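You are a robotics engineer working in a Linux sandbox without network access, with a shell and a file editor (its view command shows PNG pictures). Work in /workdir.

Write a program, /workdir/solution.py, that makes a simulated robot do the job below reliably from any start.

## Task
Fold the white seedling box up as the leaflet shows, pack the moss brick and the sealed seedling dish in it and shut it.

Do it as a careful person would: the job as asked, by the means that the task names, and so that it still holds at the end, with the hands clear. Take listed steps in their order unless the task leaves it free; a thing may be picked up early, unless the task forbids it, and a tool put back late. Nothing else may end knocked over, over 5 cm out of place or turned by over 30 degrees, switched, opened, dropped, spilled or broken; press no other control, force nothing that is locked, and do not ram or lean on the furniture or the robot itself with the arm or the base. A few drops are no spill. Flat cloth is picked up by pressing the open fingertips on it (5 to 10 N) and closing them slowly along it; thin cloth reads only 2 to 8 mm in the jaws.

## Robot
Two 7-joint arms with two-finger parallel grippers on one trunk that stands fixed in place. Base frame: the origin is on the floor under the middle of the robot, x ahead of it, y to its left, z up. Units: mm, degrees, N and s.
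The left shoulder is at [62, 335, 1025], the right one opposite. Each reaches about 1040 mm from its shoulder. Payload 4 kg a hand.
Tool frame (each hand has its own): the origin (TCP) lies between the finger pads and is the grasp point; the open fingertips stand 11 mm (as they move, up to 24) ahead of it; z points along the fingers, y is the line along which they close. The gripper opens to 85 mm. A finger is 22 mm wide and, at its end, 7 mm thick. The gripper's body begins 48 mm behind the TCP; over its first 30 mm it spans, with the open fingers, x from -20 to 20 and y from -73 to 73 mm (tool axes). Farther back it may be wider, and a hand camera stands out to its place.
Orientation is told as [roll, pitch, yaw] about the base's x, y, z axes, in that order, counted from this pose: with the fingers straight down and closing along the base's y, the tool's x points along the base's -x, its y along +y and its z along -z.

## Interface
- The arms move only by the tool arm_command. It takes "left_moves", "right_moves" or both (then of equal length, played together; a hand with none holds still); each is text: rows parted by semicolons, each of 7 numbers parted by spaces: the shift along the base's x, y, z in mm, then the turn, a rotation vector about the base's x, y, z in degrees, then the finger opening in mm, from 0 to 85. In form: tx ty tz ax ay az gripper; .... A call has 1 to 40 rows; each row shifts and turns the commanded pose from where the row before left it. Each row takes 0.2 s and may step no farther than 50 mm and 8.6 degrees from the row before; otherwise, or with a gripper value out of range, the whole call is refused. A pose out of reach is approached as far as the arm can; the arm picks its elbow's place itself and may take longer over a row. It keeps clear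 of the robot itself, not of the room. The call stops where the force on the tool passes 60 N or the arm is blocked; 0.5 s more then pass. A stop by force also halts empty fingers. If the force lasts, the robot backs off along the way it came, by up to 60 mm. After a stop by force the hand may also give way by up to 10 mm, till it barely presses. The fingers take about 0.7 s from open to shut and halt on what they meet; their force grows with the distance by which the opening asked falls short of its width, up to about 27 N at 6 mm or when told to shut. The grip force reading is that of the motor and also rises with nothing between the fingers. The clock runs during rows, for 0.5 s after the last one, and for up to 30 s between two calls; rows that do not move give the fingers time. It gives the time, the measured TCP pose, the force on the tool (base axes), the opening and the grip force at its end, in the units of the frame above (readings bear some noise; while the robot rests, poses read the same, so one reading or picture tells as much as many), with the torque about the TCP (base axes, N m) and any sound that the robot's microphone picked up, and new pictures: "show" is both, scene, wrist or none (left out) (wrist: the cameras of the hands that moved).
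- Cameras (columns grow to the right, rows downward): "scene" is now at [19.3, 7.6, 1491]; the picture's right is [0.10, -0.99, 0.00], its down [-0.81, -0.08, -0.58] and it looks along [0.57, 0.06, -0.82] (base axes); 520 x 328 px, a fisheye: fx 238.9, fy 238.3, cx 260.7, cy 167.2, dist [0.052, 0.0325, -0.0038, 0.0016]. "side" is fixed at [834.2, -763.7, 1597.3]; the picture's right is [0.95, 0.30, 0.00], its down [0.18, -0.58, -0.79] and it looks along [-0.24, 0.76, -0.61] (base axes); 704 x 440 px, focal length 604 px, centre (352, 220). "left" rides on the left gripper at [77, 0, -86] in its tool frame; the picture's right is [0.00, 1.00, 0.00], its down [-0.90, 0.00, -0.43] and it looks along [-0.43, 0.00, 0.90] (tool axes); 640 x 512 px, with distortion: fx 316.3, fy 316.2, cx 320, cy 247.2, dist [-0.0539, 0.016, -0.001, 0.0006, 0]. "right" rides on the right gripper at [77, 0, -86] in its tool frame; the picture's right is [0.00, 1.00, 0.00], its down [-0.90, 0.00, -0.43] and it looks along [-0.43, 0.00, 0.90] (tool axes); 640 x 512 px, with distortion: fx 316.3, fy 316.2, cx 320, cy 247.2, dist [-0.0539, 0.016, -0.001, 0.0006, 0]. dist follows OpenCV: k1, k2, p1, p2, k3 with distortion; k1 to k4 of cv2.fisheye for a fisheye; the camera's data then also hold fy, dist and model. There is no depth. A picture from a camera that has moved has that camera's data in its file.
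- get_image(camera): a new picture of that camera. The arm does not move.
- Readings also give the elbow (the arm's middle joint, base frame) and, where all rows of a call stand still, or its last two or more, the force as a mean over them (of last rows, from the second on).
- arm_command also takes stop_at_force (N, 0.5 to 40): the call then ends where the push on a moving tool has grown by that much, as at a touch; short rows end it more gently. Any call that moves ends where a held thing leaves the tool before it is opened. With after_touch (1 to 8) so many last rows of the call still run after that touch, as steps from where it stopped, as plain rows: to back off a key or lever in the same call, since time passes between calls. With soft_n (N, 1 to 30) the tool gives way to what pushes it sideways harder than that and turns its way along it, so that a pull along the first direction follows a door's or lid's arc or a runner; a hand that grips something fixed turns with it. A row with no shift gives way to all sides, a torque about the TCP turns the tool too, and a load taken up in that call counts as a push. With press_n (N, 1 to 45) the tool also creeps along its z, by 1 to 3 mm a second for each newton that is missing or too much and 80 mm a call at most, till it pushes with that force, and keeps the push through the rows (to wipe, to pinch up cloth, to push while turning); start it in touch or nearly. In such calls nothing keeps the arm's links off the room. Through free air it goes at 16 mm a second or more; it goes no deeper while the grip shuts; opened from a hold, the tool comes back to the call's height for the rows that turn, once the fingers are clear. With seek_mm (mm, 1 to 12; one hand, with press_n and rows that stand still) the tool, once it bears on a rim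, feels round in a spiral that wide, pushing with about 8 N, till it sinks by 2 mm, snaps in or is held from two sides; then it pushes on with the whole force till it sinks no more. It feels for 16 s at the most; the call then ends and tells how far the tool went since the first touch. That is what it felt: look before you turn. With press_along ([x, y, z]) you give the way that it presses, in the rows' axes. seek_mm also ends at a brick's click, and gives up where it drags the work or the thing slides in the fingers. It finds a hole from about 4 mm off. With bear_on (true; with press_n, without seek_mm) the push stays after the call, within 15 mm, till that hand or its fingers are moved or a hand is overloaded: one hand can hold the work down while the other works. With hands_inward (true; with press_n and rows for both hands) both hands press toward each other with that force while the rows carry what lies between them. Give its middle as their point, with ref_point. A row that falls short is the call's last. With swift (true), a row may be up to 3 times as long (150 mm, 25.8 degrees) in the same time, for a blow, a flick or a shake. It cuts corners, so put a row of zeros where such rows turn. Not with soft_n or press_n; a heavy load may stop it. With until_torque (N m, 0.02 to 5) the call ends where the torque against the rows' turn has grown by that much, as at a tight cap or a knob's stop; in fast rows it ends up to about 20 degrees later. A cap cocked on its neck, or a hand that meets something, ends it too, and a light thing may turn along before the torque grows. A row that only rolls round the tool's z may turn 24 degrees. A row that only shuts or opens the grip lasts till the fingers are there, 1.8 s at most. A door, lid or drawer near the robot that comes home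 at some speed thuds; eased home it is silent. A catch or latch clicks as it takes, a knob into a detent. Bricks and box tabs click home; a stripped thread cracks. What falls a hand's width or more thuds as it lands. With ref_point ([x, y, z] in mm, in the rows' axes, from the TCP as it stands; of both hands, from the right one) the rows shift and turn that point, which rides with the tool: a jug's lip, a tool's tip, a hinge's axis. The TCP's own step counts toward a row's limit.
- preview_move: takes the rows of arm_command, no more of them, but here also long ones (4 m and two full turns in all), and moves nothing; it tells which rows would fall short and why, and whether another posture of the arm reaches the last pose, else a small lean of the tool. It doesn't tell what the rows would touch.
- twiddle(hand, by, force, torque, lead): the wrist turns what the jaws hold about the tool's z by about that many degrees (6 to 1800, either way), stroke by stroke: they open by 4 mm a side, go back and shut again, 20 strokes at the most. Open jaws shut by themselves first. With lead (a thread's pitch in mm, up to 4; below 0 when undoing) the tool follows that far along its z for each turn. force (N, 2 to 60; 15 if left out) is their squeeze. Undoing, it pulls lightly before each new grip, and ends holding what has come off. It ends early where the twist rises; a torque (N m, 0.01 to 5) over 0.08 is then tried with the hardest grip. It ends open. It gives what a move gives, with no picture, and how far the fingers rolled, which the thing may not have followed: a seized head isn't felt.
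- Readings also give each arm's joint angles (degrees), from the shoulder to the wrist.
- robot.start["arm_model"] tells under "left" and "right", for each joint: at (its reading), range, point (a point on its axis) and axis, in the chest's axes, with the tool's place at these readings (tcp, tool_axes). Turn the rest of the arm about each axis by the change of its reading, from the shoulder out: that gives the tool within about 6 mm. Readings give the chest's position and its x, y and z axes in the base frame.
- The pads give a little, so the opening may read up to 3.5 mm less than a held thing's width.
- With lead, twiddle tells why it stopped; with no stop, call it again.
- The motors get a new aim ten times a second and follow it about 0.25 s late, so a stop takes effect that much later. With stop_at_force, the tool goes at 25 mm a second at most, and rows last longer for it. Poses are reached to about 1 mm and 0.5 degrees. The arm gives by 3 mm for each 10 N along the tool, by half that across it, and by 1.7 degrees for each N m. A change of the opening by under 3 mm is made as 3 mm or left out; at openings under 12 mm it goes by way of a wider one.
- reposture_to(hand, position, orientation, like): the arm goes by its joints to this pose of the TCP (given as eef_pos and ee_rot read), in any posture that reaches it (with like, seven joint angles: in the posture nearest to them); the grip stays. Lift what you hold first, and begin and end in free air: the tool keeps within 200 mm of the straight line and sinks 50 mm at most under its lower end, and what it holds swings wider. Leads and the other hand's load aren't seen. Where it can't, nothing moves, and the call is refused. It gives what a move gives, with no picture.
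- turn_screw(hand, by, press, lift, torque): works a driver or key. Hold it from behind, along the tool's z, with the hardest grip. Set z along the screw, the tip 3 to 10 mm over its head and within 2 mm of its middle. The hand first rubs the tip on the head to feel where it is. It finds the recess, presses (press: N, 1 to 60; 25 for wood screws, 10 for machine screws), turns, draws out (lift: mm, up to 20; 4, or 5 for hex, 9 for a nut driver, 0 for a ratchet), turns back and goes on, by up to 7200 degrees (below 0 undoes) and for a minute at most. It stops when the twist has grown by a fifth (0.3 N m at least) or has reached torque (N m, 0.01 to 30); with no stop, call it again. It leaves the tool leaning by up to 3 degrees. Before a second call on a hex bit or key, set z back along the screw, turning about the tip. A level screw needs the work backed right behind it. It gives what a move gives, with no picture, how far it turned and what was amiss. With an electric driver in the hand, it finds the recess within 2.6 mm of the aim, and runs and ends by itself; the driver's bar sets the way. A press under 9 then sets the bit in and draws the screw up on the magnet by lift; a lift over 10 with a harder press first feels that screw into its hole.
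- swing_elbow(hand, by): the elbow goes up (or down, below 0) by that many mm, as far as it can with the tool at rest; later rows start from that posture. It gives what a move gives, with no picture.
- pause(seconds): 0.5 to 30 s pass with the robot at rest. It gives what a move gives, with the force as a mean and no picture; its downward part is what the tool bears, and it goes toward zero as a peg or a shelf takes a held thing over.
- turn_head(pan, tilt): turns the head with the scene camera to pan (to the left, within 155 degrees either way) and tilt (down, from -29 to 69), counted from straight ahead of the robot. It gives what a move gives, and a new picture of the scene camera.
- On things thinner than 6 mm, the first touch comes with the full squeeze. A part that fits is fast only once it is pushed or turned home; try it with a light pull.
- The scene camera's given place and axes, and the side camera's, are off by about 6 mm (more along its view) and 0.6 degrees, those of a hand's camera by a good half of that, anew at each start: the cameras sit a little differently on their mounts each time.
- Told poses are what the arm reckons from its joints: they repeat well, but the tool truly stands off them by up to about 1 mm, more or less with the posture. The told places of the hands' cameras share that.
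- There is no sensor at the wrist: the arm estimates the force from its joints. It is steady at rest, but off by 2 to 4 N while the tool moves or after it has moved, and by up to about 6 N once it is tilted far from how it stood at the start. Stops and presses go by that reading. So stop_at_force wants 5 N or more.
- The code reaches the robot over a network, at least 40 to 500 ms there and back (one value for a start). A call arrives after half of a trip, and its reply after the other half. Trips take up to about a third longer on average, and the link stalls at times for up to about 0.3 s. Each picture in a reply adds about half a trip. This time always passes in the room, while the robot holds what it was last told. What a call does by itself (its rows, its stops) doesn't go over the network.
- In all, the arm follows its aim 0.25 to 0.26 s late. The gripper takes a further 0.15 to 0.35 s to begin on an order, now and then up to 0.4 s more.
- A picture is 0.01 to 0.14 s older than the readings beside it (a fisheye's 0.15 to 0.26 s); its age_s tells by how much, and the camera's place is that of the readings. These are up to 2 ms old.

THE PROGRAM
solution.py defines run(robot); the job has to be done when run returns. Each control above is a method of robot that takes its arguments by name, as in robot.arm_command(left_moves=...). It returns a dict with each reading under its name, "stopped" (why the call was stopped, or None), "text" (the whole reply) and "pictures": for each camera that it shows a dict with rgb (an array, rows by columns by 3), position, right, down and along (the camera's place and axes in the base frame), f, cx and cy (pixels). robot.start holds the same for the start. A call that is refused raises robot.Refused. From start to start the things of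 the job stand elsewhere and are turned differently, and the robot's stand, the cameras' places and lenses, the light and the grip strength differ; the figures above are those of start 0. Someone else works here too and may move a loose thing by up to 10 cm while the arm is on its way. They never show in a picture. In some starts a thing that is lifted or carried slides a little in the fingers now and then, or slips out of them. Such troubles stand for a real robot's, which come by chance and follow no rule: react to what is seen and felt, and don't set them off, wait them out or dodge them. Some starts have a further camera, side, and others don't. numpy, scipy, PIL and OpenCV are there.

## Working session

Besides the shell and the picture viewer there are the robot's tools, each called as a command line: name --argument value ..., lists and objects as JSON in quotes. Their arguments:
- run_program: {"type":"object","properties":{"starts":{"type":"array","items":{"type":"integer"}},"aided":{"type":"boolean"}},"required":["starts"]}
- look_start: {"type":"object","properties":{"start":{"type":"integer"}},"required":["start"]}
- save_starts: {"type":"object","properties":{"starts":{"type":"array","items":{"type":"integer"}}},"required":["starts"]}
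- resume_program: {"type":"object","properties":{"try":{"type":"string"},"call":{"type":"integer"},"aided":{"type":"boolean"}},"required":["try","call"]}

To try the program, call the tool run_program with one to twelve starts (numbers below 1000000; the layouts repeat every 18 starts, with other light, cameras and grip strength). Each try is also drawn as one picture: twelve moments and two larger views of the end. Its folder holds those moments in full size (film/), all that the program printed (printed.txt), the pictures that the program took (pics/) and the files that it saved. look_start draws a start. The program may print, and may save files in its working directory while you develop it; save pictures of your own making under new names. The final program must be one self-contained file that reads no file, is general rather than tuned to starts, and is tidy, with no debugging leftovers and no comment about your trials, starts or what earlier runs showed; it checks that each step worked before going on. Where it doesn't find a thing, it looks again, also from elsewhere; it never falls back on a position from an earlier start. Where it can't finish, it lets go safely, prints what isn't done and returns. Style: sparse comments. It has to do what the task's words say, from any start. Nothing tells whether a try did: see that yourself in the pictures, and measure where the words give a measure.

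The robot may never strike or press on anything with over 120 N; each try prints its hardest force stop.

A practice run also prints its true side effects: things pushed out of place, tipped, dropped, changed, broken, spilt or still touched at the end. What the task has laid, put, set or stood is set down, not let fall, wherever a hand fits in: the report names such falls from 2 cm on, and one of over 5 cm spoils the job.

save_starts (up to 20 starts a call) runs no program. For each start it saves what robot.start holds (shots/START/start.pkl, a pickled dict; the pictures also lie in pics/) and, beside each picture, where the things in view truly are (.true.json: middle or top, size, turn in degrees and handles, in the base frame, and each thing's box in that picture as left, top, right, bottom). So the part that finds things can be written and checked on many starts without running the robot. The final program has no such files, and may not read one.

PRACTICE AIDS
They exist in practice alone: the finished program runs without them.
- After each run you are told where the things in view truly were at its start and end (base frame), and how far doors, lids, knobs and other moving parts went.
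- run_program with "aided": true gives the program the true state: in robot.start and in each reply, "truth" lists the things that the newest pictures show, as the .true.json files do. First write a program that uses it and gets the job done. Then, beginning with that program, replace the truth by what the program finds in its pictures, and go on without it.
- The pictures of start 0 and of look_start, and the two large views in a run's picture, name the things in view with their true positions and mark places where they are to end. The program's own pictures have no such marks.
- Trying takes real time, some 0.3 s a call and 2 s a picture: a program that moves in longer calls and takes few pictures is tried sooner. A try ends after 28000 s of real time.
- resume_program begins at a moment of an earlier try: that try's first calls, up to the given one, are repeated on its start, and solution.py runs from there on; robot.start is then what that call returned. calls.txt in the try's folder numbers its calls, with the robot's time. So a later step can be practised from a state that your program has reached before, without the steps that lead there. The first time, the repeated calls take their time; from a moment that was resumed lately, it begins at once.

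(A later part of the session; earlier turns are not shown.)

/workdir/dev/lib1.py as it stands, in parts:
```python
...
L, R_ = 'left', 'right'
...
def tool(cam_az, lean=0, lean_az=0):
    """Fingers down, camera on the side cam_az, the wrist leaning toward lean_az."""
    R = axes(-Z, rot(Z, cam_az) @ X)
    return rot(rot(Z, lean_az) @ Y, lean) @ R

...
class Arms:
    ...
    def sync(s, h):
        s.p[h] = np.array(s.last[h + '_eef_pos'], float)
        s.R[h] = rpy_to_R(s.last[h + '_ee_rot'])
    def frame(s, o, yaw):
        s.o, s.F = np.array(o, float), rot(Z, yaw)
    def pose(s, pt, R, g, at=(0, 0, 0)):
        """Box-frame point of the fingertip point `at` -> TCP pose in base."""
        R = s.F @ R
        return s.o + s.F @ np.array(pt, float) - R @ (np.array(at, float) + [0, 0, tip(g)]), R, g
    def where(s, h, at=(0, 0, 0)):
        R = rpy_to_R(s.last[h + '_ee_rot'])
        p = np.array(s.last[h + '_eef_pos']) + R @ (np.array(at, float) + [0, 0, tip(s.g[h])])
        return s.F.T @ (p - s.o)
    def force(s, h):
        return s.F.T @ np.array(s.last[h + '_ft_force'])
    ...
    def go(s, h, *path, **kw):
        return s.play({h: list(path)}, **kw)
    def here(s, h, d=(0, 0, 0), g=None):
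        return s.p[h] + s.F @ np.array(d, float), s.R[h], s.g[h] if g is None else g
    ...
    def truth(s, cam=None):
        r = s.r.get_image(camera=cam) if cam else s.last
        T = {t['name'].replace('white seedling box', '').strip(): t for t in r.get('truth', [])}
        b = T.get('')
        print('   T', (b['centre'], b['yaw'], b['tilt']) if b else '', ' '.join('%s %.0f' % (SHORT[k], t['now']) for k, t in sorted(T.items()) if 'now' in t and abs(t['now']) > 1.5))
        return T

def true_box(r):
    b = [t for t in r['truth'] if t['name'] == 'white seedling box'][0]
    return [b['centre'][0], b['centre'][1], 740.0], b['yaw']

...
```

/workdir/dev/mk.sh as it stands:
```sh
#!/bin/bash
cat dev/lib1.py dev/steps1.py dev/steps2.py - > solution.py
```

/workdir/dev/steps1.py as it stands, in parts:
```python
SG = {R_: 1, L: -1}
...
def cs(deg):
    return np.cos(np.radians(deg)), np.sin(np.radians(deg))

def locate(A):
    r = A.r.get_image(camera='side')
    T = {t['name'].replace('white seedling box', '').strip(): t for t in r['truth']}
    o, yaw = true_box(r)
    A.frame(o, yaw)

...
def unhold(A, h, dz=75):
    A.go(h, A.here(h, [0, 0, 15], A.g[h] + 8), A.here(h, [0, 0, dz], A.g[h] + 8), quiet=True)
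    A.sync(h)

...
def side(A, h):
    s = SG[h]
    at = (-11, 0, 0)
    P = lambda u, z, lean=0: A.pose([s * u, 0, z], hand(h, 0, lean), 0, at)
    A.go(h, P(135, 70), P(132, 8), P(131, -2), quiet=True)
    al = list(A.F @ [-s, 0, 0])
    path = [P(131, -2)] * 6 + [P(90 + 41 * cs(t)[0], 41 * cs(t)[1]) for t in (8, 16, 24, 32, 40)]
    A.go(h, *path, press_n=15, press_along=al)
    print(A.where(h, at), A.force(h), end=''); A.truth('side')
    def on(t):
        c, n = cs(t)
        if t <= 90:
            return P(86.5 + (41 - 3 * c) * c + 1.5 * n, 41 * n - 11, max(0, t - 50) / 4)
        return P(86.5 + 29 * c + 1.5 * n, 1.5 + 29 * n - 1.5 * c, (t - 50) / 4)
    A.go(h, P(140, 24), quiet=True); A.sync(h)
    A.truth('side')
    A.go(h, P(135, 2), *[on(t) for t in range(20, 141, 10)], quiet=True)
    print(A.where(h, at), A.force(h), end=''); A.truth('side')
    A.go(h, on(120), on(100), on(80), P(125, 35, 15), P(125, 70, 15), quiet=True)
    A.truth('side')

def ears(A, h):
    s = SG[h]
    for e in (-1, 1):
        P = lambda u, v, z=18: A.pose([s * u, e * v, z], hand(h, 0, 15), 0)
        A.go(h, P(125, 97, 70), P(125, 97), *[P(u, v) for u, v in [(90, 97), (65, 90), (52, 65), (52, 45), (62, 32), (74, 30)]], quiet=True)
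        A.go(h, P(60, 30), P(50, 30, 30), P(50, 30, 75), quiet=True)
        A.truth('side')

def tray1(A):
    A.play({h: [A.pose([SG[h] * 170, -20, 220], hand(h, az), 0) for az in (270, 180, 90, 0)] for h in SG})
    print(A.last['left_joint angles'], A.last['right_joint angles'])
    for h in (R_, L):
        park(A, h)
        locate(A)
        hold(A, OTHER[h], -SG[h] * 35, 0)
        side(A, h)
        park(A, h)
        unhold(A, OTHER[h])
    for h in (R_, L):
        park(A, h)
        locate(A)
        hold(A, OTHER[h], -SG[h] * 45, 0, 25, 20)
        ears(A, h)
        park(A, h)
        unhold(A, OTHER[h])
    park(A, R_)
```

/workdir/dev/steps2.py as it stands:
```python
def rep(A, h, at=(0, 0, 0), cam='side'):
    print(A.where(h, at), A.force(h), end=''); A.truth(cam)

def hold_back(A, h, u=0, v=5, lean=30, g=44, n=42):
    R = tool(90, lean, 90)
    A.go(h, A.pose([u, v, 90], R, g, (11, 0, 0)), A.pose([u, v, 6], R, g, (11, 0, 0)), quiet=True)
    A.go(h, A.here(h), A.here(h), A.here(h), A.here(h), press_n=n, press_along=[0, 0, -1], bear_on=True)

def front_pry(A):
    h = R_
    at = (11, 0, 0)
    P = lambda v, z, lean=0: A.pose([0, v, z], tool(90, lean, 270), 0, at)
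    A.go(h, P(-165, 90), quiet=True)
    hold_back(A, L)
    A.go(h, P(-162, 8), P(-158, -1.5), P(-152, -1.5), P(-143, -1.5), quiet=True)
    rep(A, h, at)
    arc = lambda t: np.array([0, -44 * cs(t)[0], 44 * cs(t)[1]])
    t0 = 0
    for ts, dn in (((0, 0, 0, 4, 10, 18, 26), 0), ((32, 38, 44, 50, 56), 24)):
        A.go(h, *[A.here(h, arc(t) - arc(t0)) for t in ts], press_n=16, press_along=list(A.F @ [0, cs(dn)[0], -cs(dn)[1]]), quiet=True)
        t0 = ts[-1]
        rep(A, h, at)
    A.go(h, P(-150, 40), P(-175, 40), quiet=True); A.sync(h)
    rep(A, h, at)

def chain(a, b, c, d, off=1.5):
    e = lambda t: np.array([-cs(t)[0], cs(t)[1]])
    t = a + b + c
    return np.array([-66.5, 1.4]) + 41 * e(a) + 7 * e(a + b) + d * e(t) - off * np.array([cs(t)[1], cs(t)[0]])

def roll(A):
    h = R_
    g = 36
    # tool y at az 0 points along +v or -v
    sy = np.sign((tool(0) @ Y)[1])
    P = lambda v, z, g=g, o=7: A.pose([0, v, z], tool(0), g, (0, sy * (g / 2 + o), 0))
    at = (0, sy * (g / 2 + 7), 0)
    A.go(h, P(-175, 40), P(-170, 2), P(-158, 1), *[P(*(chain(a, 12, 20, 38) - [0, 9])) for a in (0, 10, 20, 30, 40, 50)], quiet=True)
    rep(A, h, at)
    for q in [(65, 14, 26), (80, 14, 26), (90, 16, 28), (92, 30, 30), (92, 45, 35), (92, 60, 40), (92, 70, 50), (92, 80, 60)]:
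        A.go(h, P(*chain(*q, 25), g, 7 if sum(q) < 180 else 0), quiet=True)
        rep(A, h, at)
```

```bash
cd /workdir; python3 - <<'E'
s=open('dev/steps2.py').read()
i=s.index('def roll')
s=s[:i]+'''def front_raise(A):
    h = R_
    at = (11, 0, 0)
    P = lambda v, z, lean=0: A.pose([0, v, z], tool(90, lean, 270), 0, at)
    A.go(h, P(-165, 1), P(-150, 1), *[P(*(chain(a, 20, 15, 38) - [0, 18])) for a in (0, 10, 20, 30, 40, 50)], P(*chain(70, 22, 17, 22)), P(*chain(88, 22, 17, 22)), quiet=True)
    rep(A, h, at)
    A.go(h, P(-100, 62), P(-135, 62), quiet=True)
    rep(A, h, at)

def roll(A):
    h = R_
    g = 36
    sy = np.sign((tool(0) @ Y)[1])
    P = lambda v, z, g=g, o=7: A.pose([0, v, z], tool(0), g, (0, sy * (g / 2 + o), 0))
    at = (0, sy * (g / 2 + 7), 0)
    A.go(h, P(-145, 62), P(-135, 50), *[P(*chain(a, 22, 17, 27)) for a in (45, 55)], quiet=True)
    rep(A, h, at)
    for q in [(70, 22, 17), (88, 22, 20), (92, 30, 30), (92, 45, 35), (92, 60, 40), (92, 70, 50), (92, 80, 60)]:
        A.go(h, P(*chain(*q, 25), g, 7 if sum(q) < 180 else 0), quiet=True)
        rep(A, h, at)
'''
open('dev/steps2.py','w').write(s)
E
cat runs/023_start13/calls.txt | tail -32 | head -16
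dev/mk.sh <<'E'
def run(robot):
    A = Arms(robot)
    A.g = {L: 44, R_: 0}
    locate(A)
    front_raise(A)
    roll(A)
E
```

```text
56 79.9 s arm_command
57 80.1 s get_image
58 80.2 s get_image
59 83.3 s arm_command
60 87.4 s arm_command
61 89.3 s arm_command
62 90.9 s arm_command
63 91.0 s get_image
64 93.1 s arm_command
65 93.2 s get_image
66 94.8 s arm_command
67 94.9 s get_image
68 95.9 s arm_command
69 96.0 s get_image
70 100.6 s arm_command
71 100.7 s get_image
```

resume_program --try "runs/023_start13" --call 69 --aided true

```text
start 13: the program ran to its end; ended at 111 s after 21 calls; force stops 0; side effects: seedling box is still touched; seedling box inner is still touched; picture: runs/024_start13/film.png
truly, at the start (base frame, mm): white seedling box middle [478.0, 129.0, 741.0], turned -78.0 degrees; moss brick middle [712.0, -54.0, 748.0], turned 27.0 degrees; white seedling box inside top [479.0, 129.0, 743.0], turned -78.0 degrees; sealed seedling dish middle [546.0, -74.0, 748.0], turned 115.0 degrees; white seedling box right side middle [500.0, 24.0, 741.0], turned to 0.0 degrees (shut 90.0, open 0.0); red vent plug middle [728.0, -170.0, 750.0], turned 135.0 degrees; white seedling box right front ear middle [413.0, 6.0, 741.0], turned to -0.0 degrees (shut 90.0, open 0.0); white seedling box left side middle [456.0, 234.0, 741.0], turned to 0.0 degrees (shut 90.0, open 0.0); white seedling box right back ear middle [584.0, 42.0, 741.0], turned to 0.0 degrees (shut 90.0, open 0.0); white seedling box left back ear middle [541.0, 251.0, 741.0], turned to 0.0 degrees (shut 90.0, open 0.0); white seedling box left front ear middle [369.0, 216.0, 741.0], turned to -0.0 degrees (shut 90.0, open 0.0); white seedling box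 back wall middle [563.0, 147.0, 741.0], turned to -0.0 degrees (shut 90.0, open 0.0); red vent plug middle [774.0, -216.0, 750.0], turned 135.0 degrees; white seedling box left lid wing middle [626.0, 259.0, 741.0], turned to 0.0 degrees (shut 90.0, open 0.0); white seedling box front wall middle [392.0, 111.0, 741.0], turned to -0.0 degrees (shut 90.0, open 0.0); white seedling box right lid wing middle [666.0, 69.0, 741.0], turned to 0.0 degrees (shut 90.0, open 0.0)
truly, at the end (base frame, mm): white seedling box middle [484.0, 130.0, 741.0], turned -78.0 degrees; moss brick middle [712.0, -54.0, 748.0], turned 27.0 degrees; white seedling box inside top [485.0, 130.0, 743.0], turned -78.0 degrees; sealed seedling dish middle [546.0, -74.0, 748.0], turned 115.0 degrees; white seedling box wall top middle [430.0, 119.0, 779.0], turned to 117.1 degrees (shut 90.0, open 0.0); white seedling box front wall middle [423.0, 117.0, 762.0], turned to 102.8 degrees (shut 90.0, open 0.0); white seedling box inner wall middle [445.0, 122.0, 761.0], turned to 12.4 degrees (shut 90.0, open 0.0); white seedling box back wall middle [569.0, 148.0, 741.0], turned to 0.3 degrees (shut 90.0, open 0.0); white seedling box right front ear middle [465.0, 32.0, 762.0], turned to 169.0 degrees (shut 90.0, open 0.0); white seedling box right side middle [503.0, 36.0, 760.0], turned to 62.0 degrees (shut 90.0, open 0.0); white seedling box left front ear middle [428.0, 212.0, 762.0], turned to 169.0 degrees (shut 90.0, open 0.0); white seedling box left back ear middle [532.0, 217.0, 770.0], turned to 85.8 degrees (shut 90.0, open 0.0); white seedling box left side middle [464.0, 224.0, 760.0], turned to 62.2 degrees (shut 90.0, open 0.0); white seedling box lid middle [649.0, 164.0, 742.0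], turned to -0.0 degrees (shut 90.0, open 0.0); white seedling box left lid wing middle [632.0, 260.0, 742.0], turned to -0.0 degrees (shut 90.0, open 0.0); white seedling box lid flap middle [725.0, 180.0, 742.0], turned to -0.0 degrees (shut 90.0, open 0.0)
truly, parts that move: white seedling box right side turns from 90 (shut) to 0 (open) degrees: 0 at the start, 0 to 63.9 on the way, 62 at the end; white seedling box right front ear turns from 90 (shut) to 0 (open) degrees: -0 at the start, -0 to 169 on the way, 169 at the end; white seedling box left side turns from 90 (shut) to 0 (open) degrees: 0 at the start, 0 to 64.2 on the way, 62.2 at the end; white seedling box right back ear turns from 90 (shut) to 0 (open) degrees: 0 at the start, 0 to 86.1 on the way, 86.1 at the end; white seedling box left back ear turns from 90 (shut) to 0 (open) degrees: 0 at the start, 0 to 85.8 on the way, 85.8 at the end; white seedling box left front ear turns from 90 (shut) to 0 (open) degrees: -0 at the start, -0 to 169 on the way, 169 at the end; white seedling box back wall turns from 90 (shut) to 0 (open) degrees: -0 at the start, -0 to 0.3 on the way, 0.3 at the end; white seedling box left lid wing turns from 90 (shut) to 0 (open) degrees: 0 at the start, 0 to 0 on the way, -0 at the end
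[ -0.7 -54.7  68.7] [ 1.4 -3.1  3.7]   T ([483.0, 130.0, 741.0], -78.0, 0) FRONT 82 INNER 16 Lbe 86 Lfe 90 Ls 62 Rbe 86 Rfe 91 Rs 61 TOP 31
[  -0.1 -135.3   61.9] [0.9 0.5 1.1]   T ([483.0, 130.0, 741.0], -78.0, 0) FRONT 39 INNER 8 Lbe 86 Lfe 86 Ls 62 Rbe 86 Rfe 91 Rs 61 TOP 15
[ -0.3 -92.3  68.3] [ 0.7 -3.9  0.2]   T ([483.0, 130.0, 741.0], -78.0, 0) FRONT 64 INNER 9 Lbe 86 Lfe 86 Ls 62 Rbe 86 Rfe 91 Rs 61 TOP 18
[ -0.4 -75.2  70.6] [ 1.8 -2.8  0.3]   T ([483.0, 130.0, 741.0], -78.0, 0) FRONT 75 INNER 10 Lbe 86 Lfe 86 Ls 62 Rbe 86 Rfe 91 Rs 61 TOP 20
[ -0.5 -51.3  69.2] [ 1.  -3.2  2.3]   T ([484.0, 130.0, 741.0], -78.0, 0) FRONT 90 INNER 12 Lbe 86 Lfe 98 Ls 62 Rbe 86 Rfe 98 Rs 61 TOP 23
[ -0.8 -40.   63.5] [ 1.9 -3.4  5.5]   T ([484.0, 130.0, 741.0], -78.0, 0) FRONT 98 INNER 13 Lbe 86 Lfe 112 Ls 63 Rbe 86 Rfe 112 Rs 62 TOP 26
[ -1.  -33.7  56.7] [ 2.3 -2.2  7.5]   T ([484.0, 130.0, 741.0], -78.0, 0) FRONT 102 INNER 17 Lbe 86 Lfe 124 Ls 64 Rbe 86 Rfe 124 Rs 64 TOP 33
[ -1.2 -27.4  50.6] [  6.1 -10.1  15.2]   T ([484.0, 130.0, 741.0], -78.0, 0) FRONT 106 INNER 18 Lbe 86 Lfe 141 Ls 64 Rbe 86 Rfe 141 Rs 64 TOP 40
[ -2.  -25.8  42.5] [  4.8 -10.1  26.5]   T ([484.0, 130.0, 741.0], -78.0, 0) FRONT 109 INNER 18 Lbe 86 Lfe 155 Ls 63 Rbe 86 Rfe 155 Rs 63 TOP 56
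[ -0.  -30.6  16.8] [-0.5  5.4 14.2]   T ([484.0, 130.0, 741.0], -78.0, 0) FRONT 103 INNER 12 Lbe 86 Lfe 169 Ls 62 Rbe 86 Rfe 169 Rs 62 TOP 117
```

```bash
cd /workdir; python3 - <<'E'
s=open('dev/steps1.py').read()
s=s.replace("(52, 65), (52, 45), (62, 32), (74, 30)]], quiet=True)\n        A.go(h, P(60, 30), P(50, 30, 30)","(52, 65), (52, 45), (60, 33)]], quiet=True)\n        A.truth('side')\n        A.go(h, P(50, 30), P(45, 30, 30)")
s=s.replace("P(50, 30, 75), quiet=True)\n        A.truth('side')","P(45, 30, 75), quiet=True)")
s=s.replace("    print(A.where(h, at), A.force(h), end=''); A.truth('side')\n    def on","    def on")
s=s.replace("A.sync(h)\n    A.truth('side')\n","A.sync(h)\n")
s=s.replace("P(125, 70, 15), quiet=True)\n    A.truth('side')","P(125, 70, 15), quiet=True)")
s=s.replace("press_along=al)","press_along=al, quiet=True)").replace("bear_on=True)","bear_on=True, quiet=True)")
s=s.replace("    print(A.last['left_joint angles'], A.last['right_joint angles'])\n","").replace("for h in SG})","for h in SG}, quiet=True)")
open('dev/steps1.py','w').write(s)
s=open('dev/steps2.py').read()
i=s.index('def front_pry'); j=s.index('def chain')
s=s[:i]+'''def front_pry(A):
    h = R_
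    at = (11, 0, 0)
    P = lambda v, z, lean=0: A.pose([0, v, z], tool(90, lean, 270), 0, at)
    A.go(h, P(-165, 90), quiet=True)
    hold_back(A, L)
    A.go(h, P(-162, 8), P(-158, -1.5), P(-152, -1.5), P(-143, -1.5), quiet=True)
    arc = lambda t: np.array([0, -39 * cs(t)[0], 39 * cs(t)[1]])
    t0 = 0
    for ts, dn in (((0, 0, 0, 4, 10, 18, 26), 5), ((32, 38, 44, 50), 32), ((56, 62, 68, 74), 55)):
        A.go(h, *[A.here(h, arc(t) - arc(t0)) for t in ts], press_n=18, press_along=list(A.F @ [0, cs(dn)[0], -cs(dn)[1]]), quiet=True)
        t0 = ts[-1]
        rep(A, h, at)
    A.go(h, P(-150, 45), P(-175, 40), quiet=True); A.sync(h)
    rep(A, h, at)

'''+s[j:]
open('dev/steps2.py','w').write(s)
E
dev/mk.sh <<'E'
def run(robot):
    A = Arms(robot)
    A.frame(*true_box(robot.start))
    tray1(A)
    locate(A)
    A.truth('side')
    front_pry(A)
E
```

```text
(no output)
```

run_program --starts '[13]' --aided true

```text
start 13: the program ran to its end; ended at 97 s after 64 calls; force stops 0; side effects: seedling box is still touched; picture: runs/025_start13/film.png
truly, at the start (base frame, mm): white seedling box middle [478.0, 129.0, 741.0], turned -78.0 degrees; moss brick middle [712.0, -54.0, 748.0], turned 27.0 degrees; white seedling box inside top [479.0, 129.0, 743.0], turned -78.0 degrees; sealed seedling dish middle [546.0, -74.0, 748.0], turned 115.0 degrees; white seedling box right side middle [500.0, 24.0, 741.0], turned to 0.0 degrees (shut 90.0, open 0.0); red vent plug middle [728.0, -170.0, 750.0], turned 135.0 degrees; white seedling box right front ear middle [413.0, 6.0, 741.0], turned to -0.0 degrees (shut 90.0, open 0.0); white seedling box left side middle [456.0, 234.0, 741.0], turned to 0.0 degrees (shut 90.0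, open 0.0); white seedling box right back ear middle [584.0, 42.0, 741.0], turned to 0.0 degrees (shut 90.0, open 0.0); white seedling box left back ear middle [541.0, 251.0, 741.0], turned to 0.0 degrees (shut 90.0, open 0.0); white seedling box left front ear middle [369.0, 216.0, 741.0], turned to -0.0 degrees (shut 90.0, open 0.0); white seedling box back wall middle [563.0, 147.0, 741.0], turned to -0.0 degrees (shut 90.0, open 0.0); red vent plug middle [774.0, -216.0, 750.0], turned 135.0 degrees; white seedling box left lid wing middle [626.0, 259.0, 741.0], turned to 0.0 degrees (shut 90.0, open 0.0); white seedling box front wall middle [392.0, 111.0, 741.0], turned to -0.0 degrees (shut 90.0, open 0.0); white seedling box right lid wing middle [666.0, 69.0, 741.0], turned to 0.0 degrees (shut 90.0, open 0.0)
truly, at the end (base frame, mm): white seedling box middle [486.0, 130.0, 741.0], turned -78.0 degrees; moss brick middle [712.0, -54.0, 748.0], turned 27.0 degrees; white seedling box inside top [487.0, 131.0, 743.0], turned -78.0 degrees; sealed seedling dish middle [546.0, -74.0, 748.0], turned 115.0 degrees; white seedling box inner wall middle [357.0, 103.0, 753.0], turned to 29.3 degrees (shut 90.0, open 0.0); white seedling box back wall middle [571.0, 149.0, 741.0], turned to 0.2 degrees (shut 90.0, open 0.0); white seedling box right side middle [506.0, 37.0, 760.0], turned to 62.9 degrees (shut 90.0, open 0.0); white seedling box right back ear middle [568.0, 71.0, 770.0], turned to 78.7 degrees (shut 90.0, open 0.0); white seedling box front wall middle [400.0, 112.0, 742.0], turned to 0.0 degrees (shut 90.0, open 0.0); white seedling box left side middle [466.0, 224.0, 760.0], turned to 64.1 degrees (shut 90.0, open 0.0); white seedling box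 left back ear middle [537.0, 218.0, 770.0], turned to 78.2 degrees (shut 90.0, open 0.0); white seedling box wall top middle [377.0, 107.0, 742.0], turned to 3.4 degrees (shut 90.0, open 0.0); white seedling box right front ear middle [434.0, 44.0, 771.0], turned to 78.0 degrees (shut 90.0, open 0.0); white seedling box left front ear middle [403.0, 188.0, 771.0], turned to 77.6 degrees (shut 90.0, open 0.0); white seedling box lid middle [651.0, 165.0, 742.0], turned to -0.0 degrees (shut 90.0, open 0.0); white seedling box right lid wing middle [674.0, 71.0, 742.0], turned to -0.0 degrees (shut 90.0, open 0.0)
truly, parts that move: white seedling box right side turns from 90 (shut) to 0 (open) degrees: 0 at the start, 0 to 134.3 on the way, 62.9 at the end; white seedling box right front ear turns from 90 (shut) to 0 (open) degrees: -0 at the start, -0.4 to 153 on the way, 78 at the end; white seedling box left side turns from 90 (shut) to 0 (open) degrees: 0 at the start, 0 to 134.2 on the way, 64.1 at the end; white seedling box right back ear turns from 90 (shut) to 0 (open) degrees: 0 at the start, -0.4 to 152.9 on the way, 78.7 at the end; white seedling box left back ear turns from 90 (shut) to 0 (open) degrees: 0 at the start, -0.3 to 151.5 on the way, 78.2 at the end; white seedling box left front ear turns from 90 (shut) to 0 (open) degrees: -0 at the start, -0.2 to 150.7 on the way, 77.6 at the end; white seedling box back wall turns from 90 (shut) to 0 (open) degrees: -0 at the start, -0 to 0.2 on the way, 0.2 at the end; white seedling box left lid wing turns from 90 (shut) to 0 (open) degrees: 0 at the start, 0 to 0 on the way, -0 at the end
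[66.1  1.2 23.4] [5.2 0.1 5.8]   T ([478.0, 129.0, 741.0], -78.0, 0) Rs 134
[-67.    0.8  23.5] [-3.3 -1.5  5. ]   T ([479.0, 130.0, 741.0], -78.0, 0) Ls 134 Rs 68
   T ([479.0, 129.0, 741.0], -78.0, 0) Ls 68 Rfe 153 Rs 66
   T ([479.0, 129.0, 741.0], -78.0, 0) Ls 68 Rbe 153 Rfe 78 Rs 64
   T ([480.0, 130.0, 741.0], -78.0, 0) Lfe 151 Ls 66 Rbe 79 Rfe 78 Rs 63
   T ([480.0, 130.0, 741.0], -78.0, 0) Lbe 152 Lfe 78 Ls 65 Rbe 79 Rfe 78 Rs 63
   T ([480.0, 130.0, 741.0], -78.0, 0) Lbe 78 Lfe 78 Ls 64 Rbe 79 Rfe 78 Rs 63
left t 88.6 tip [ 0.9 -3.9  6.9] err [ 1.1  0.6 -4.6] F [-4.3 -6.7 36.2] g 46.8  
[  -0.7 -148.5   12.4] [  1.5 -16.2   0.3]   T ([484.0, 130.0, 741.0], -78.0, 0) FRONT 4 INNER 5 Lbe 78 Lfe 78 Ls 64 Rbe 79 Rfe 78 Rs 63 TOP 5
[  -0.8 -137.2   28.9] [  5.8 -19.3  10.4]   T ([486.0, 130.0, 741.0], -78.0, 0) INNER 28 Lbe 78 Lfe 78 Ls 64 Rbe 79 Rfe 78 Rs 63 TOP 17
[  -1.  -113.3   34.8] [ 1.2 -5.1  2.1]   T ([486.0, 130.0, 741.0], -78.0, 0) FRONT 5 INNER 64 Lbe 78 Lfe 78 Ls 64 Rbe 79 Rfe 78 Rs 63 TOP 15
[   0.4 -172.4   40.1] [0.6 0.1 0.1]   T ([486.0, 130.0, 741.0], -78.0, 0) INNER 29 Lbe 78 Lfe 78 Ls 64 Rbe 79 Rfe 78 Rs 63 TOP 3
```

```bash
cd /workdir; python3 - <<'E'
s=open('dev/steps2.py').read()
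i=s.index('def front_raise'); j=s.index('def roll')
s=s[:i]+'''def front_hook(A):
    h = R_
    at = (11, 0, 0)
    P = lambda v, z, lean=0: A.pose([0, v, z], tool(90, lean, 270), 0, at)
    A.go(h, P(-160, 2), P(-149, 2), P(-140, 12), P(-128, 22), P(-117, 30), quiet=True)
    rep(A, h, at)
    A.go(h, *[P(*chain(0, 5, t - 5, d)) for t, d in ((95, 31), (110, 28), (125, 26), (140, 26), (152, 26), (165, 26))], quiet=True)
    rep(A, h, at)
    A.go(h, *[P(*chain(0, 5, t - 5, 26)) for t in (140, 115, 90)], P(-130, 25), P(-140, 10), quiet=True)
    rep(A, h, at)

def front_raise(A):
    h = R_
    at = (11, 0, 0)
    P = lambda v, z, lean=0: A.pose([0, v, z], tool(90, lean, 270), 0, at)
    A.go(h, P(-122, 1), P(-116, 3), quiet=True)
    rep(A, h, at)
    for a in (8, 16, 25, 35, 45, 60, 75, 90):
        q = chain(a, 5, 0, 0, 3)
        A.go(h, P(q[0] + 3, max(2, q[1] - 10)), quiet=True)
        rep(A, h, at)

'''+s[j:]
open('dev/steps2.py','w').write(s)
E
dev/mk.sh <<'E'
def run(robot):
    A = Arms(robot)
    A.g = {L: 44, R_: 0}
    locate(A)
    front_hook(A)
    front_raise(A)
E
```

```text
(no output)
```

resume_program --try "runs/025_start13" --call 64 --aided true

```text
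start 13: the program ran to its end; ended at 112 s after 25 calls; force stops 0; side effects: seedling box is still touched; seedling box inner is still touched; picture: runs/026_start13/film.png
truly, at the start (base frame, mm): white seedling box middle [478.0, 129.0, 741.0], turned -78.0 degrees; moss brick middle [712.0, -54.0, 748.0], turned 27.0 degrees; white seedling box inside top [479.0, 129.0, 743.0], turned -78.0 degrees; sealed seedling dish middle [546.0, -74.0, 748.0], turned 115.0 degrees; white seedling box right side middle [500.0, 24.0, 741.0], turned to 0.0 degrees (shut 90.0, open 0.0); red vent plug middle [728.0, -170.0, 750.0], turned 135.0 degrees; white seedling box right front ear middle [413.0, 6.0, 741.0], turned to -0.0 degrees (shut 90.0, open 0.0); white seedling box left side middle [456.0, 234.0, 741.0], turned to 0.0 degrees (shut 90.0, open 0.0); white seedling box right back ear middle [584.0, 42.0, 741.0], turned to 0.0 degrees (shut 90.0, open 0.0); white seedling box left back ear middle [541.0, 251.0, 741.0], turned to 0.0 degrees (shut 90.0, open 0.0); white seedling box left front ear middle [369.0, 216.0, 741.0], turned to -0.0 degrees (shut 90.0, open 0.0); white seedling box back wall middle [563.0, 147.0, 741.0], turned to -0.0 degrees (shut 90.0, open 0.0); red vent plug middle [774.0, -216.0, 750.0], turned 135.0 degrees; white seedling box left lid wing middle [626.0, 259.0, 741.0], turned to 0.0 degrees (shut 90.0, open 0.0); white seedling box front wall middle [392.0, 111.0, 741.0], turned to -0.0 degrees (shut 90.0, open 0.0); white seedling box right lid wing middle [666.0, 69.0, 741.0], turned to 0.0 degrees (shut 90.0, open 0.0)
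truly, at the end (base frame, mm): white seedling box middle [489.0, 131.0, 741.0], turned -78.0 degrees; moss brick middle [712.0, -54.0, 748.0], turned 27.0 degrees; white seedling box inside top [491.0, 131.0, 743.0], turned -78.0 degrees; sealed seedling dish middle [546.0, -74.0, 748.0], turned 115.0 degrees; white seedling box wall top middle [432.0, 119.0, 785.0], turned to 8.8 degrees (shut 90.0, open 0.0); white seedling box inner wall middle [452.0, 123.0, 786.0], turned to 77.3 degrees (shut 90.0, open 0.0); white seedling box front wall middle [427.0, 118.0, 762.0], turned to 99.6 degrees (shut 90.0, open 0.0); white seedling box back wall middle [574.0, 149.0, 741.0], turned to 0.2 degrees (shut 90.0, open 0.0); white seedling box right front ear middle [462.0, 47.0, 765.0], turned to 141.2 degrees (shut 90.0, open 0.0); white seedling box left front ear middle [431.0, 197.0, 765.0], turned to 139.9 degrees (shut 90.0, open 0.0); white seedling box right side middle [508.0, 41.0, 761.0], turned to 74.4 degrees (shut 90.0, open 0.0); white seedling box left side middle [470.0, 221.0, 761.0], turned to 74.8 degrees (shut 90.0, open 0.0); white seedling box right back ear middle [570.0, 76.0, 767.0], turned to 78.7 degrees (shut 90.0, open 0.0); white seedling box left back ear middle [541.0, 213.0, 767.0], turned to 78.2 degrees (shut 90.0, open 0.0); white seedling box lid middle [655.0, 166.0, 742.0], turned to -0.2 degrees (shut 90.0, open 0.0); white seedling box right lid wing middle [677.0, 71.0, 742.0], turned to 0.0 degrees (shut 90.0, open 0.0)
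truly, parts that move: white seedling box right side turns from 90 (shut) to 0 (open) degrees: 0 at the start, 0 to 134.3 on the way, 74.4 at the end; white seedling box right front ear turns from 90 (shut) to 0 (open) degrees: -0 at the start, -0.4 to 153 on the way, 141.2 at the end; white seedling box left side turns from 90 (shut) to 0 (open) degrees: 0 at the start, 0 to 134.2 on the way, 74.8 at the end; white seedling box right back ear turns from 90 (shut) to 0 (open) degrees: 0 at the start, -0.4 to 152.9 on the way, 78.7 at the end; white seedling box left back ear turns from 90 (shut) to 0 (open) degrees: 0 at the start, -0.3 to 151.5 on the way, 78.2 at the end; white seedling box left front ear turns from 90 (shut) to 0 (open) degrees: -0 at the start, -0.2 to 150.7 on the way, 139.9 at the end; white seedling box back wall turns from 90 (shut) to 0 (open) degrees: -0 at the start, -0 to 0.2 on the way, 0.2 at the end; white seedling box left lid wing turns from 90 (shut) to 0 (open) degrees: 0 at the start, 0 to 0 on the way, -0 at the end
[  -0.7 -119.1   29.7] [ 2.5 -4.9  0.6]   T ([486.0, 130.0, 741.0], -78.0, 0) FRONT 8 INNER 63 Lbe 78 Lfe 78 Ls 64 Rbe 79 Rfe 78 Rs 63 TOP 14
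[ -1.1 -91.6  11.4] [ 0.8 -4.3  5. ]   T ([486.0, 130.0, 741.0], -78.0, 0) INNER 150 Lbe 78 Lfe 78 Ls 64 Rbe 79 Rfe 78 Rs 63 TOP 13
[  -0.1 -138.9   10. ] [ 1.8 -0.5  0.6]   T ([486.0, 130.0, 741.0], -78.0, 0) INNER 76 Lbe 78 Lfe 78 Ls 64 Rbe 79 Rfe 78 Rs 63 TOP 4
[  -0.4 -116.3    2.6] [ 1.4 -2.4  0.8]   T ([486.0, 130.0, 741.0], -78.0, 0) INNER 85 Lbe 78 Lfe 78 Ls 64 Rbe 79 Rfe 78 Rs 63 TOP 4
[  -0.3 -116.1    2. ] [ 2.3 -8.7  2.7]   T ([486.0, 130.0, 741.0], -78.0, 0) INNER 87 Lbe 78 Lfe 78 Ls 64 Rbe 79 Rfe 78 Rs 63 TOP 4
[  -0.4 -116.1    2.1] [ 2.3 -9.9  2.4]   T ([486.0, 130.0, 741.0], -78.0, 0) INNER 87 Lbe 78 Lfe 78 Ls 64 Rbe 79 Rfe 78 Rs 63 TOP 4
[  -0.4 -115.7    6.4] [  2.1 -12.1   0.3]   T ([486.0, 130.0, 741.0], -78.0, 0) FRONT 5 INNER 82 Lbe 78 Lfe 78 Ls 64 Rbe 79 Rfe 78 Rs 63 TOP 4
[  -0.4 -114.1   14.1] [  3.1 -14.4  -0.7]   T ([486.0, 130.0, 741.0], -78.0, 0) FRONT 14 INNER 73 Lbe 78 Lfe 78 Ls 64 Rbe 79 Rfe 78 Rs 63 TOP 4
[  -0.6 -102.8   29.4] [  5.2 -23.7   9.7]   T ([489.0, 131.0, 741.0], -78.0, 0) FRONT 33 INNER 88 Lbe 78 Lfe 78 Ls 64 Rbe 79 Rfe 78 Rs 63 TOP 9
[ -0.7 -83.3  45.3] [  5.7 -13.1  18.2]   T ([489.0, 131.0, 741.0], -78.0, 0) FRONT 63 INNER 90 Lbe 78 Lfe 95 Ls 64 Rbe 79 Rfe 96 Rs 63 TOP 10
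[ -0.8 -74.1  48.2] [  7.8 -13.5  34.8]   T ([489.0, 131.0, 741.0], -78.0, 0) FRONT 74 INNER 87 Lbe 78 Lfe 110 Ls 65 Rbe 79 Rfe 111 Rs 64 TOP 10
[ -1.  -52.8  48.4] [ 7.5 -2.  40.6]   T ([489.0, 131.0, 741.0], -78.0, 0) FRONT 100 INNER 77 Lbe 78 Lfe 140 Ls 75 Rbe 79 Rfe 141 Rs 74 TOP 9
```

```bash
cd /workdir; python3 - <<'E'
s=open('dev/steps2.py').read()
i=s.index('def front_hook')
s=s[:i]+'''def front_hook(A):
    h = R_
    at = (11, 0, 0)
    P = lambda v, z, lean=0: A.pose([0, v, z], tool(90, lean, 270), 0, at)
    A.go(h, P(-160, 2), P(-149, 2), P(-140, 12), P(-128, 22), P(-117, 30), P(-106, 28), P(-100, 25), quiet=True)
    rep(A, h, at)
    A.go(h, P(-110, 22), P(-122, 14), quiet=True)
    rep(A, h, at)
    for q in [(0, 9, 75), (12, 9, 72), (25, 9, 66), (40, 9, 62), (55, 9, 62), (70, 9, 62), (85, 9, 62)]:
        A.go(h, P(*chain(*q, 13)), quiet=True)
        rep(A, h, at)
    A.go(h, *[P(*chain(a, 5, 50, 13, 4)) for a in (70, 55, 40)], P(-135, 50), quiet=True)
    rep(A, h, at)

def roll(A):
    h = R_
    g = 36
    sy = np.sign((tool(0) @ Y)[1])
    P = lambda v, z, g=g, o=7: A.pose([0, v, z], tool(0), g, (0, sy * (g / 2 + o), 0))
    at = (0, sy * (g / 2 + 7), 0)
    A.go(h, P(-135, 50), P(*chain(40, 5, 50, 15, 8)), quiet=True)
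    for q in [(55, 8, 55, 15), (70, 9, 60, 16), (84, 10, 64, 18), (88, 12, 75, 22), (88, 14, 90, 24), (88, 20, 100, 26), (88, 25, 110, 28)]:
        A.go(h, P(*chain(*q), g, 7 if sum(q[:3]) < 180 else 0), quiet=True)
        rep(A, h, at)
'''
open('dev/steps2.py','w').write(s)
E
dev/mk.sh <<'E'
def run(robot):
    A = Arms(robot)
    A.g = {L: 44, R_: 0}
    locate(A)
    front_hook(A)
    roll(A)
E
```

```text
(no output)
```

resume_program --try "runs/025_start13" --call 64 --aided true

```text
start 13: the program ran to its end; ended at 119 s after 36 calls; force stops 0; side effects: seedling box is still touched; picture: runs/027_start13/film.png
truly, at the start (base frame, mm): white seedling box middle [478.0, 129.0, 741.0], turned -78.0 degrees; moss brick middle [712.0, -54.0, 748.0], turned 27.0 degrees; white seedling box inside top [479.0, 129.0, 743.0], turned -78.0 degrees; sealed seedling dish middle [546.0, -74.0, 748.0], turned 115.0 degrees; white seedling box right side middle [500.0, 24.0, 741.0], turned to 0.0 degrees (shut 90.0, open 0.0); red vent plug middle [728.0, -170.0, 750.0], turned 135.0 degrees; white seedling box right front ear middle [413.0, 6.0, 741.0], turned to -0.0 degrees (shut 90.0, open 0.0); white seedling box left side middle [456.0, 234.0, 741.0], turned to 0.0 degrees (shut 90.0, open 0.0); white seedling box right back ear middle [584.0, 42.0, 741.0], turned to 0.0 degrees (shut 90.0, open 0.0); white seedling box left back ear middle [541.0, 251.0, 741.0], turned to 0.0 degrees (shut 90.0, open 0.0); white seedling box left front ear middle [369.0, 216.0, 741.0], turned to -0.0 degrees (shut 90.0, open 0.0); white seedling box back wall middle [563.0, 147.0, 741.0], turned to -0.0 degrees (shut 90.0, open 0.0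); red vent plug middle [774.0, -216.0, 750.0], turned 135.0 degrees; white seedling box left lid wing middle [626.0, 259.0, 741.0], turned to 0.0 degrees (shut 90.0, open 0.0); white seedling box front wall middle [392.0, 111.0, 741.0], turned to -0.0 degrees (shut 90.0, open 0.0); white seedling box right lid wing middle [666.0, 69.0, 741.0], turned to 0.0 degrees (shut 90.0, open 0.0)
truly, at the end (base frame, mm): white seedling box middle [486.0, 130.0, 741.0], turned -78.0 degrees; moss brick middle [712.0, -54.0, 748.0], turned 27.0 degrees; white seedling box inside top [488.0, 131.0, 743.0], turned -78.0 degrees; sealed seedling dish middle [546.0, -74.0, 748.0], turned 115.0 degrees; white seedling box front wall middle [401.0, 112.0, 741.0], turned to -0.0 degrees (shut 90.0, open 0.0); white seedling box wall top middle [377.0, 107.0, 742.0], turned to 2.8 degrees (shut 90.0, open 0.0); white seedling box inner wall middle [362.0, 104.0, 758.0], turned to 51.5 degrees (shut 90.0, open 0.0); white seedling box left front ear middle [404.0, 187.0, 771.0], turned to 77.6 degrees (shut 90.0, open 0.0); white seedling box right front ear middle [434.0, 44.0, 771.0], turned to 78.0 degrees (shut 90.0, open 0.0); white seedling box back wall middle [571.0, 148.0, 741.0], turned to 0.2 degrees (shut 90.0, open 0.0); white seedling box right side middle [506.0, 36.0, 760.0], turned to 62.8 degrees (shut 90.0, open 0.0); white seedling box left side middle [466.0, 224.0, 760.0], turned to 64.1 degrees (shut 90.0, open 0.0); white seedling box right back ear middle [568.0, 71.0, 770.0], turned to 78.7 degrees (shut 90.0, open 0.0); white seedling box left back ear middle [537.0, 218.0, 770.0], turned to 78.2 degrees (shut 90.0, open 0.0); white seedling box lid middle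 [652.0, 165.0, 742.0], turned to -0.1 degrees (shut 90.0, open 0.0); white seedling box left lid wing middle [634.0, 261.0, 742.0], turned to -0.0 degrees (shut 90.0, open 0.0)
truly, parts that move: white seedling box right side turns from 90 (shut) to 0 (open) degrees: 0 at the start, 0 to 62.9 on the way, 62.8 at the end; white seedling box right front ear turns from 90 (shut) to 0 (open) degrees: -0 at the start, -0 to 78 on the way, 78 at the end; white seedling box left side turns from 90 (shut) to 0 (open) degrees: 0 at the start, 0 to 64.1 on the way, 64.1 at the end; white seedling box right back ear turns from 90 (shut) to 0 (open) degrees: 0 at the start, 0 to 78.7 on the way, 78.7 at the end; white seedling box left back ear turns from 90 (shut) to 0 (open) degrees: 0 at the start, 0 to 78.2 on the way, 78.2 at the end; white seedling box left front ear turns from 90 (shut) to 0 (open) degrees: -0 at the start, -0 to 77.6 on the way, 77.6 at the end; white seedling box back wall turns from 90 (shut) to 0 (open) degrees: -0 at the start, -0 to 0.2 on the way, 0.2 at the end; white seedling box left lid wing turns from 90 (shut) to 0 (open) degrees: 0 at the start, 0 to 0 on the way, -0 at the end
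[  -0.8 -103.    24.4] [ 2.  -7.3  2.9]   T ([486.0, 130.0, 741.0], -78.0, 0) FRONT 4 INNER 105 Lbe 78 Lfe 78 Ls 64 Rbe 79 Rfe 78 Rs 63 TOP 16
[  -0.2 -121.3   14.4] [ 0.1 -2.3  0.7]   T ([486.0, 130.0, 741.0], -78.0, 0) INNER 74 Lbe 78 Lfe 78 Ls 64 Rbe 79 Rfe 78 Rs 63 TOP 7
[  -0.  -116.6   15.8] [ 0.5 -3.2  0.8]   T ([486.0, 130.0, 741.0], -78.0, 0) FRONT 3 INNER 78 Lbe 78 Lfe 78 Ls 64 Rbe 79 Rfe 78 Rs 63 TOP 8
[   0.1 -114.8   25.1] [ 2.2 -3.2 -1.7]   T ([486.0, 130.0, 741.0], -78.0, 0) FRONT 10 INNER 74 Lbe 78 Lfe 78 Ls 64 Rbe 79 Rfe 78 Rs 63 TOP 7
[  -0.5 -109.3   36. ] [ 2.1 -4.6 -1.8]   T ([486.0, 130.0, 741.0], -78.0, 0) FRONT 14 INNER 79 Lbe 78 Lfe 78 Ls 64 Rbe 79 Rfe 78 Rs 63 TOP 10
[ -0.9 -99.7  46.4] [-0.2 -4.2  0.6]   T ([486.0, 130.0, 741.0], -78.0, 0) FRONT 12 INNER 91 Lbe 78 Lfe 78 Ls 64 Rbe 79 Rfe 78 Rs 63 TOP 11
[ -0.3 -85.4  52.6] [ 2.1 -1.7  1.3]   T ([486.0, 130.0, 741.0], -78.0, 0) INNER 52 Lbe 78 Lfe 78 Ls 64 Rbe 79 Rfe 78 Rs 63 TOP 3
[ -0.6 -72.3  55.8] [1.8 0.5 1. ]   T ([486.0, 130.0, 741.0], -78.0, 0) INNER 52 Lbe 78 Lfe 78 Ls 64 Rbe 79 Rfe 78 Rs 63 TOP 3
[ -0.4 -58.   55.5] [ 1.1 -1.1  1.2]   T ([486.0, 130.0, 741.0], -78.0, 0) INNER 52 Lbe 78 Lfe 78 Ls 64 Rbe 79 Rfe 78 Rs 63 TOP 3
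[  -0.  -133.9   50.7] [2.6 0.2 1. ]   T ([486.0, 130.0, 741.0], -78.0, 0) INNER 52 Lbe 78 Lfe 78 Ls 64 Rbe 79 Rfe 78 Rs 63 TOP 3
[ -0.3 -86.4  55.2] [ 1.  -0.1  1.2]   T ([486.0, 130.0, 741.0], -78.0, 0) INNER 52 Lbe 78 Lfe 78 Ls 64 Rbe 79 Rfe 78 Rs 63 TOP 3
[ -0.6 -70.1  58.2] [ 2.8 -0.4  1. ]   T ([486.0, 130.0, 741.0], -78.0, 0) INNER 52 Lbe 78 Lfe 78 Ls 64 Rbe 79 Rfe 78 Rs 63 TOP 3
[ -1.1 -53.7  57.5] [2.4 0.4 0.8]   T ([486.0, 130.0, 741.0], -78.0, 0) INNER 52 Lbe 78 Lfe 78 Ls 64 Rbe 79 Rfe 78 Rs 63 TOP 3
[ -0.5 -43.2  53.2] [ 0.8 -1.6  3. ]   T ([486.0, 130.0, 741.0], -78.0, 0) INNER 52 Lbe 78 Lfe 78 Ls 64 Rbe 79 Rfe 78 Rs 63 TOP 3
[ -1.3 -34.4  45.7] [ 2. -1.  1.]   T ([486.0, 130.0, 741.0], -78.0, 0) INNER 52 Lbe 78 Lfe 78 Ls 64 Rbe 79 Rfe 78 Rs 63 TOP 3
[ -2.  -33.9  40.9] [ 1.7 -3.4  6.3]   T ([486.0, 130.0, 741.0], -78.0, 0) INNER 52 Lbe 78 Lfe 78 Ls 64 Rbe 79 Rfe 78 Rs 63 TOP 3
[ -1.8 -35.4  34.1] [ 0.8 -5.6  7.6]   T ([486.0, 130.0, 741.0], -78.0, 0) INNER 52 Lbe 78 Lfe 78 Ls 64 Rbe 79 Rfe 78 Rs 63 TOP 3
```

```bash
cd /workdir; python3 - <<'E'
s=open('dev/steps2.py').read()
i=s.index('def front_hook')
s=s[:i]+'''def front_hook(A):
    h = R_
    at = (11, 0, 0)
    P = lambda v, z, lean=0: A.pose([0, v, z], tool(90, lean, 270), 0, at)
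    A.go(h, P(-160, 2), P(-149, 2), P(-140, 12), P(-128, 22), P(-117, 30), P(-106, 28), P(-100, 25), quiet=True)
    rep(A, h, at)
    A.go(h, P(-115, 25), P(-140, 30), P(-140, 55), quiet=True)
    rep(A, h, at)

def front_lift(A):
    h = R_
    P = lambda v, z, g, lean=0: A.pose([0, v, z], tool(0, lean, 90), g)
    A.go(h, P(-125, 55, 60), P(-125, 55, 60), P(-122, 18, 60), P(-115, 18, 30), P(-115, 18, 0), P(-115, 18, 0), P(-115, 18, 0), quiet=True)
    rep(A, h)
    for a in (20, 40, 60, 75, 85):
        lean = a / 8
        A.go(h, P(*chain(a, 3, 87 + lean - a, 16, 0), 0, lean), quiet=True)
        rep(A, h)
    A.go(h, P(*chain(60, 3, 30, 16, 0), 0, 3), P(*chain(42, 3, 45, 16, 0), 0), quiet=True)
    A.go(h, A.here(h, g=36), A.here(h, g=36), A.here(h, [0, 0, 35], 36), quiet=True)
    rep(A, h)

def roll(A):
    h = R_
    g = 36
    sy = np.sign((tool(0) @ Y)[1])
    P = lambda v, z, g=g, o=7: A.pose([0, v, z], tool(0), g, (0, sy * (g / 2 + o), 0))
    at = (0, sy * (g / 2 + 7), 0)
    A.go(h, P(-135, 85), P(-130, 40), P(*chain(40, 5, 45, 8, 10)), quiet=True)
    for q in [(55, 8, 50, 10), (70, 9, 55, 12), (84, 10, 60, 15), (88, 12, 75, 20), (88, 14, 90, 24), (88, 20, 100, 26), (88, 25, 110, 28)]:
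        A.go(h, P(*chain(*q), g, 7 if sum(q[:3]) < 180 else 0), quiet=True)
        rep(A, h, at)
'''
open('dev/steps2.py','w').write(s)
E
dev/mk.sh <<'E'
def run(robot):
    A = Arms(robot)
    A.g = {L: 44, R_: 0}
    A.frame(*true_box(robot.get_image(camera='side')))
    unhold(A, L, 40)
    locate(A)
    hold_back(A, L, 0, 18)
    front_hook(A)
    front_lift(A)
    roll(A)
E
```

```text
(no output)
```

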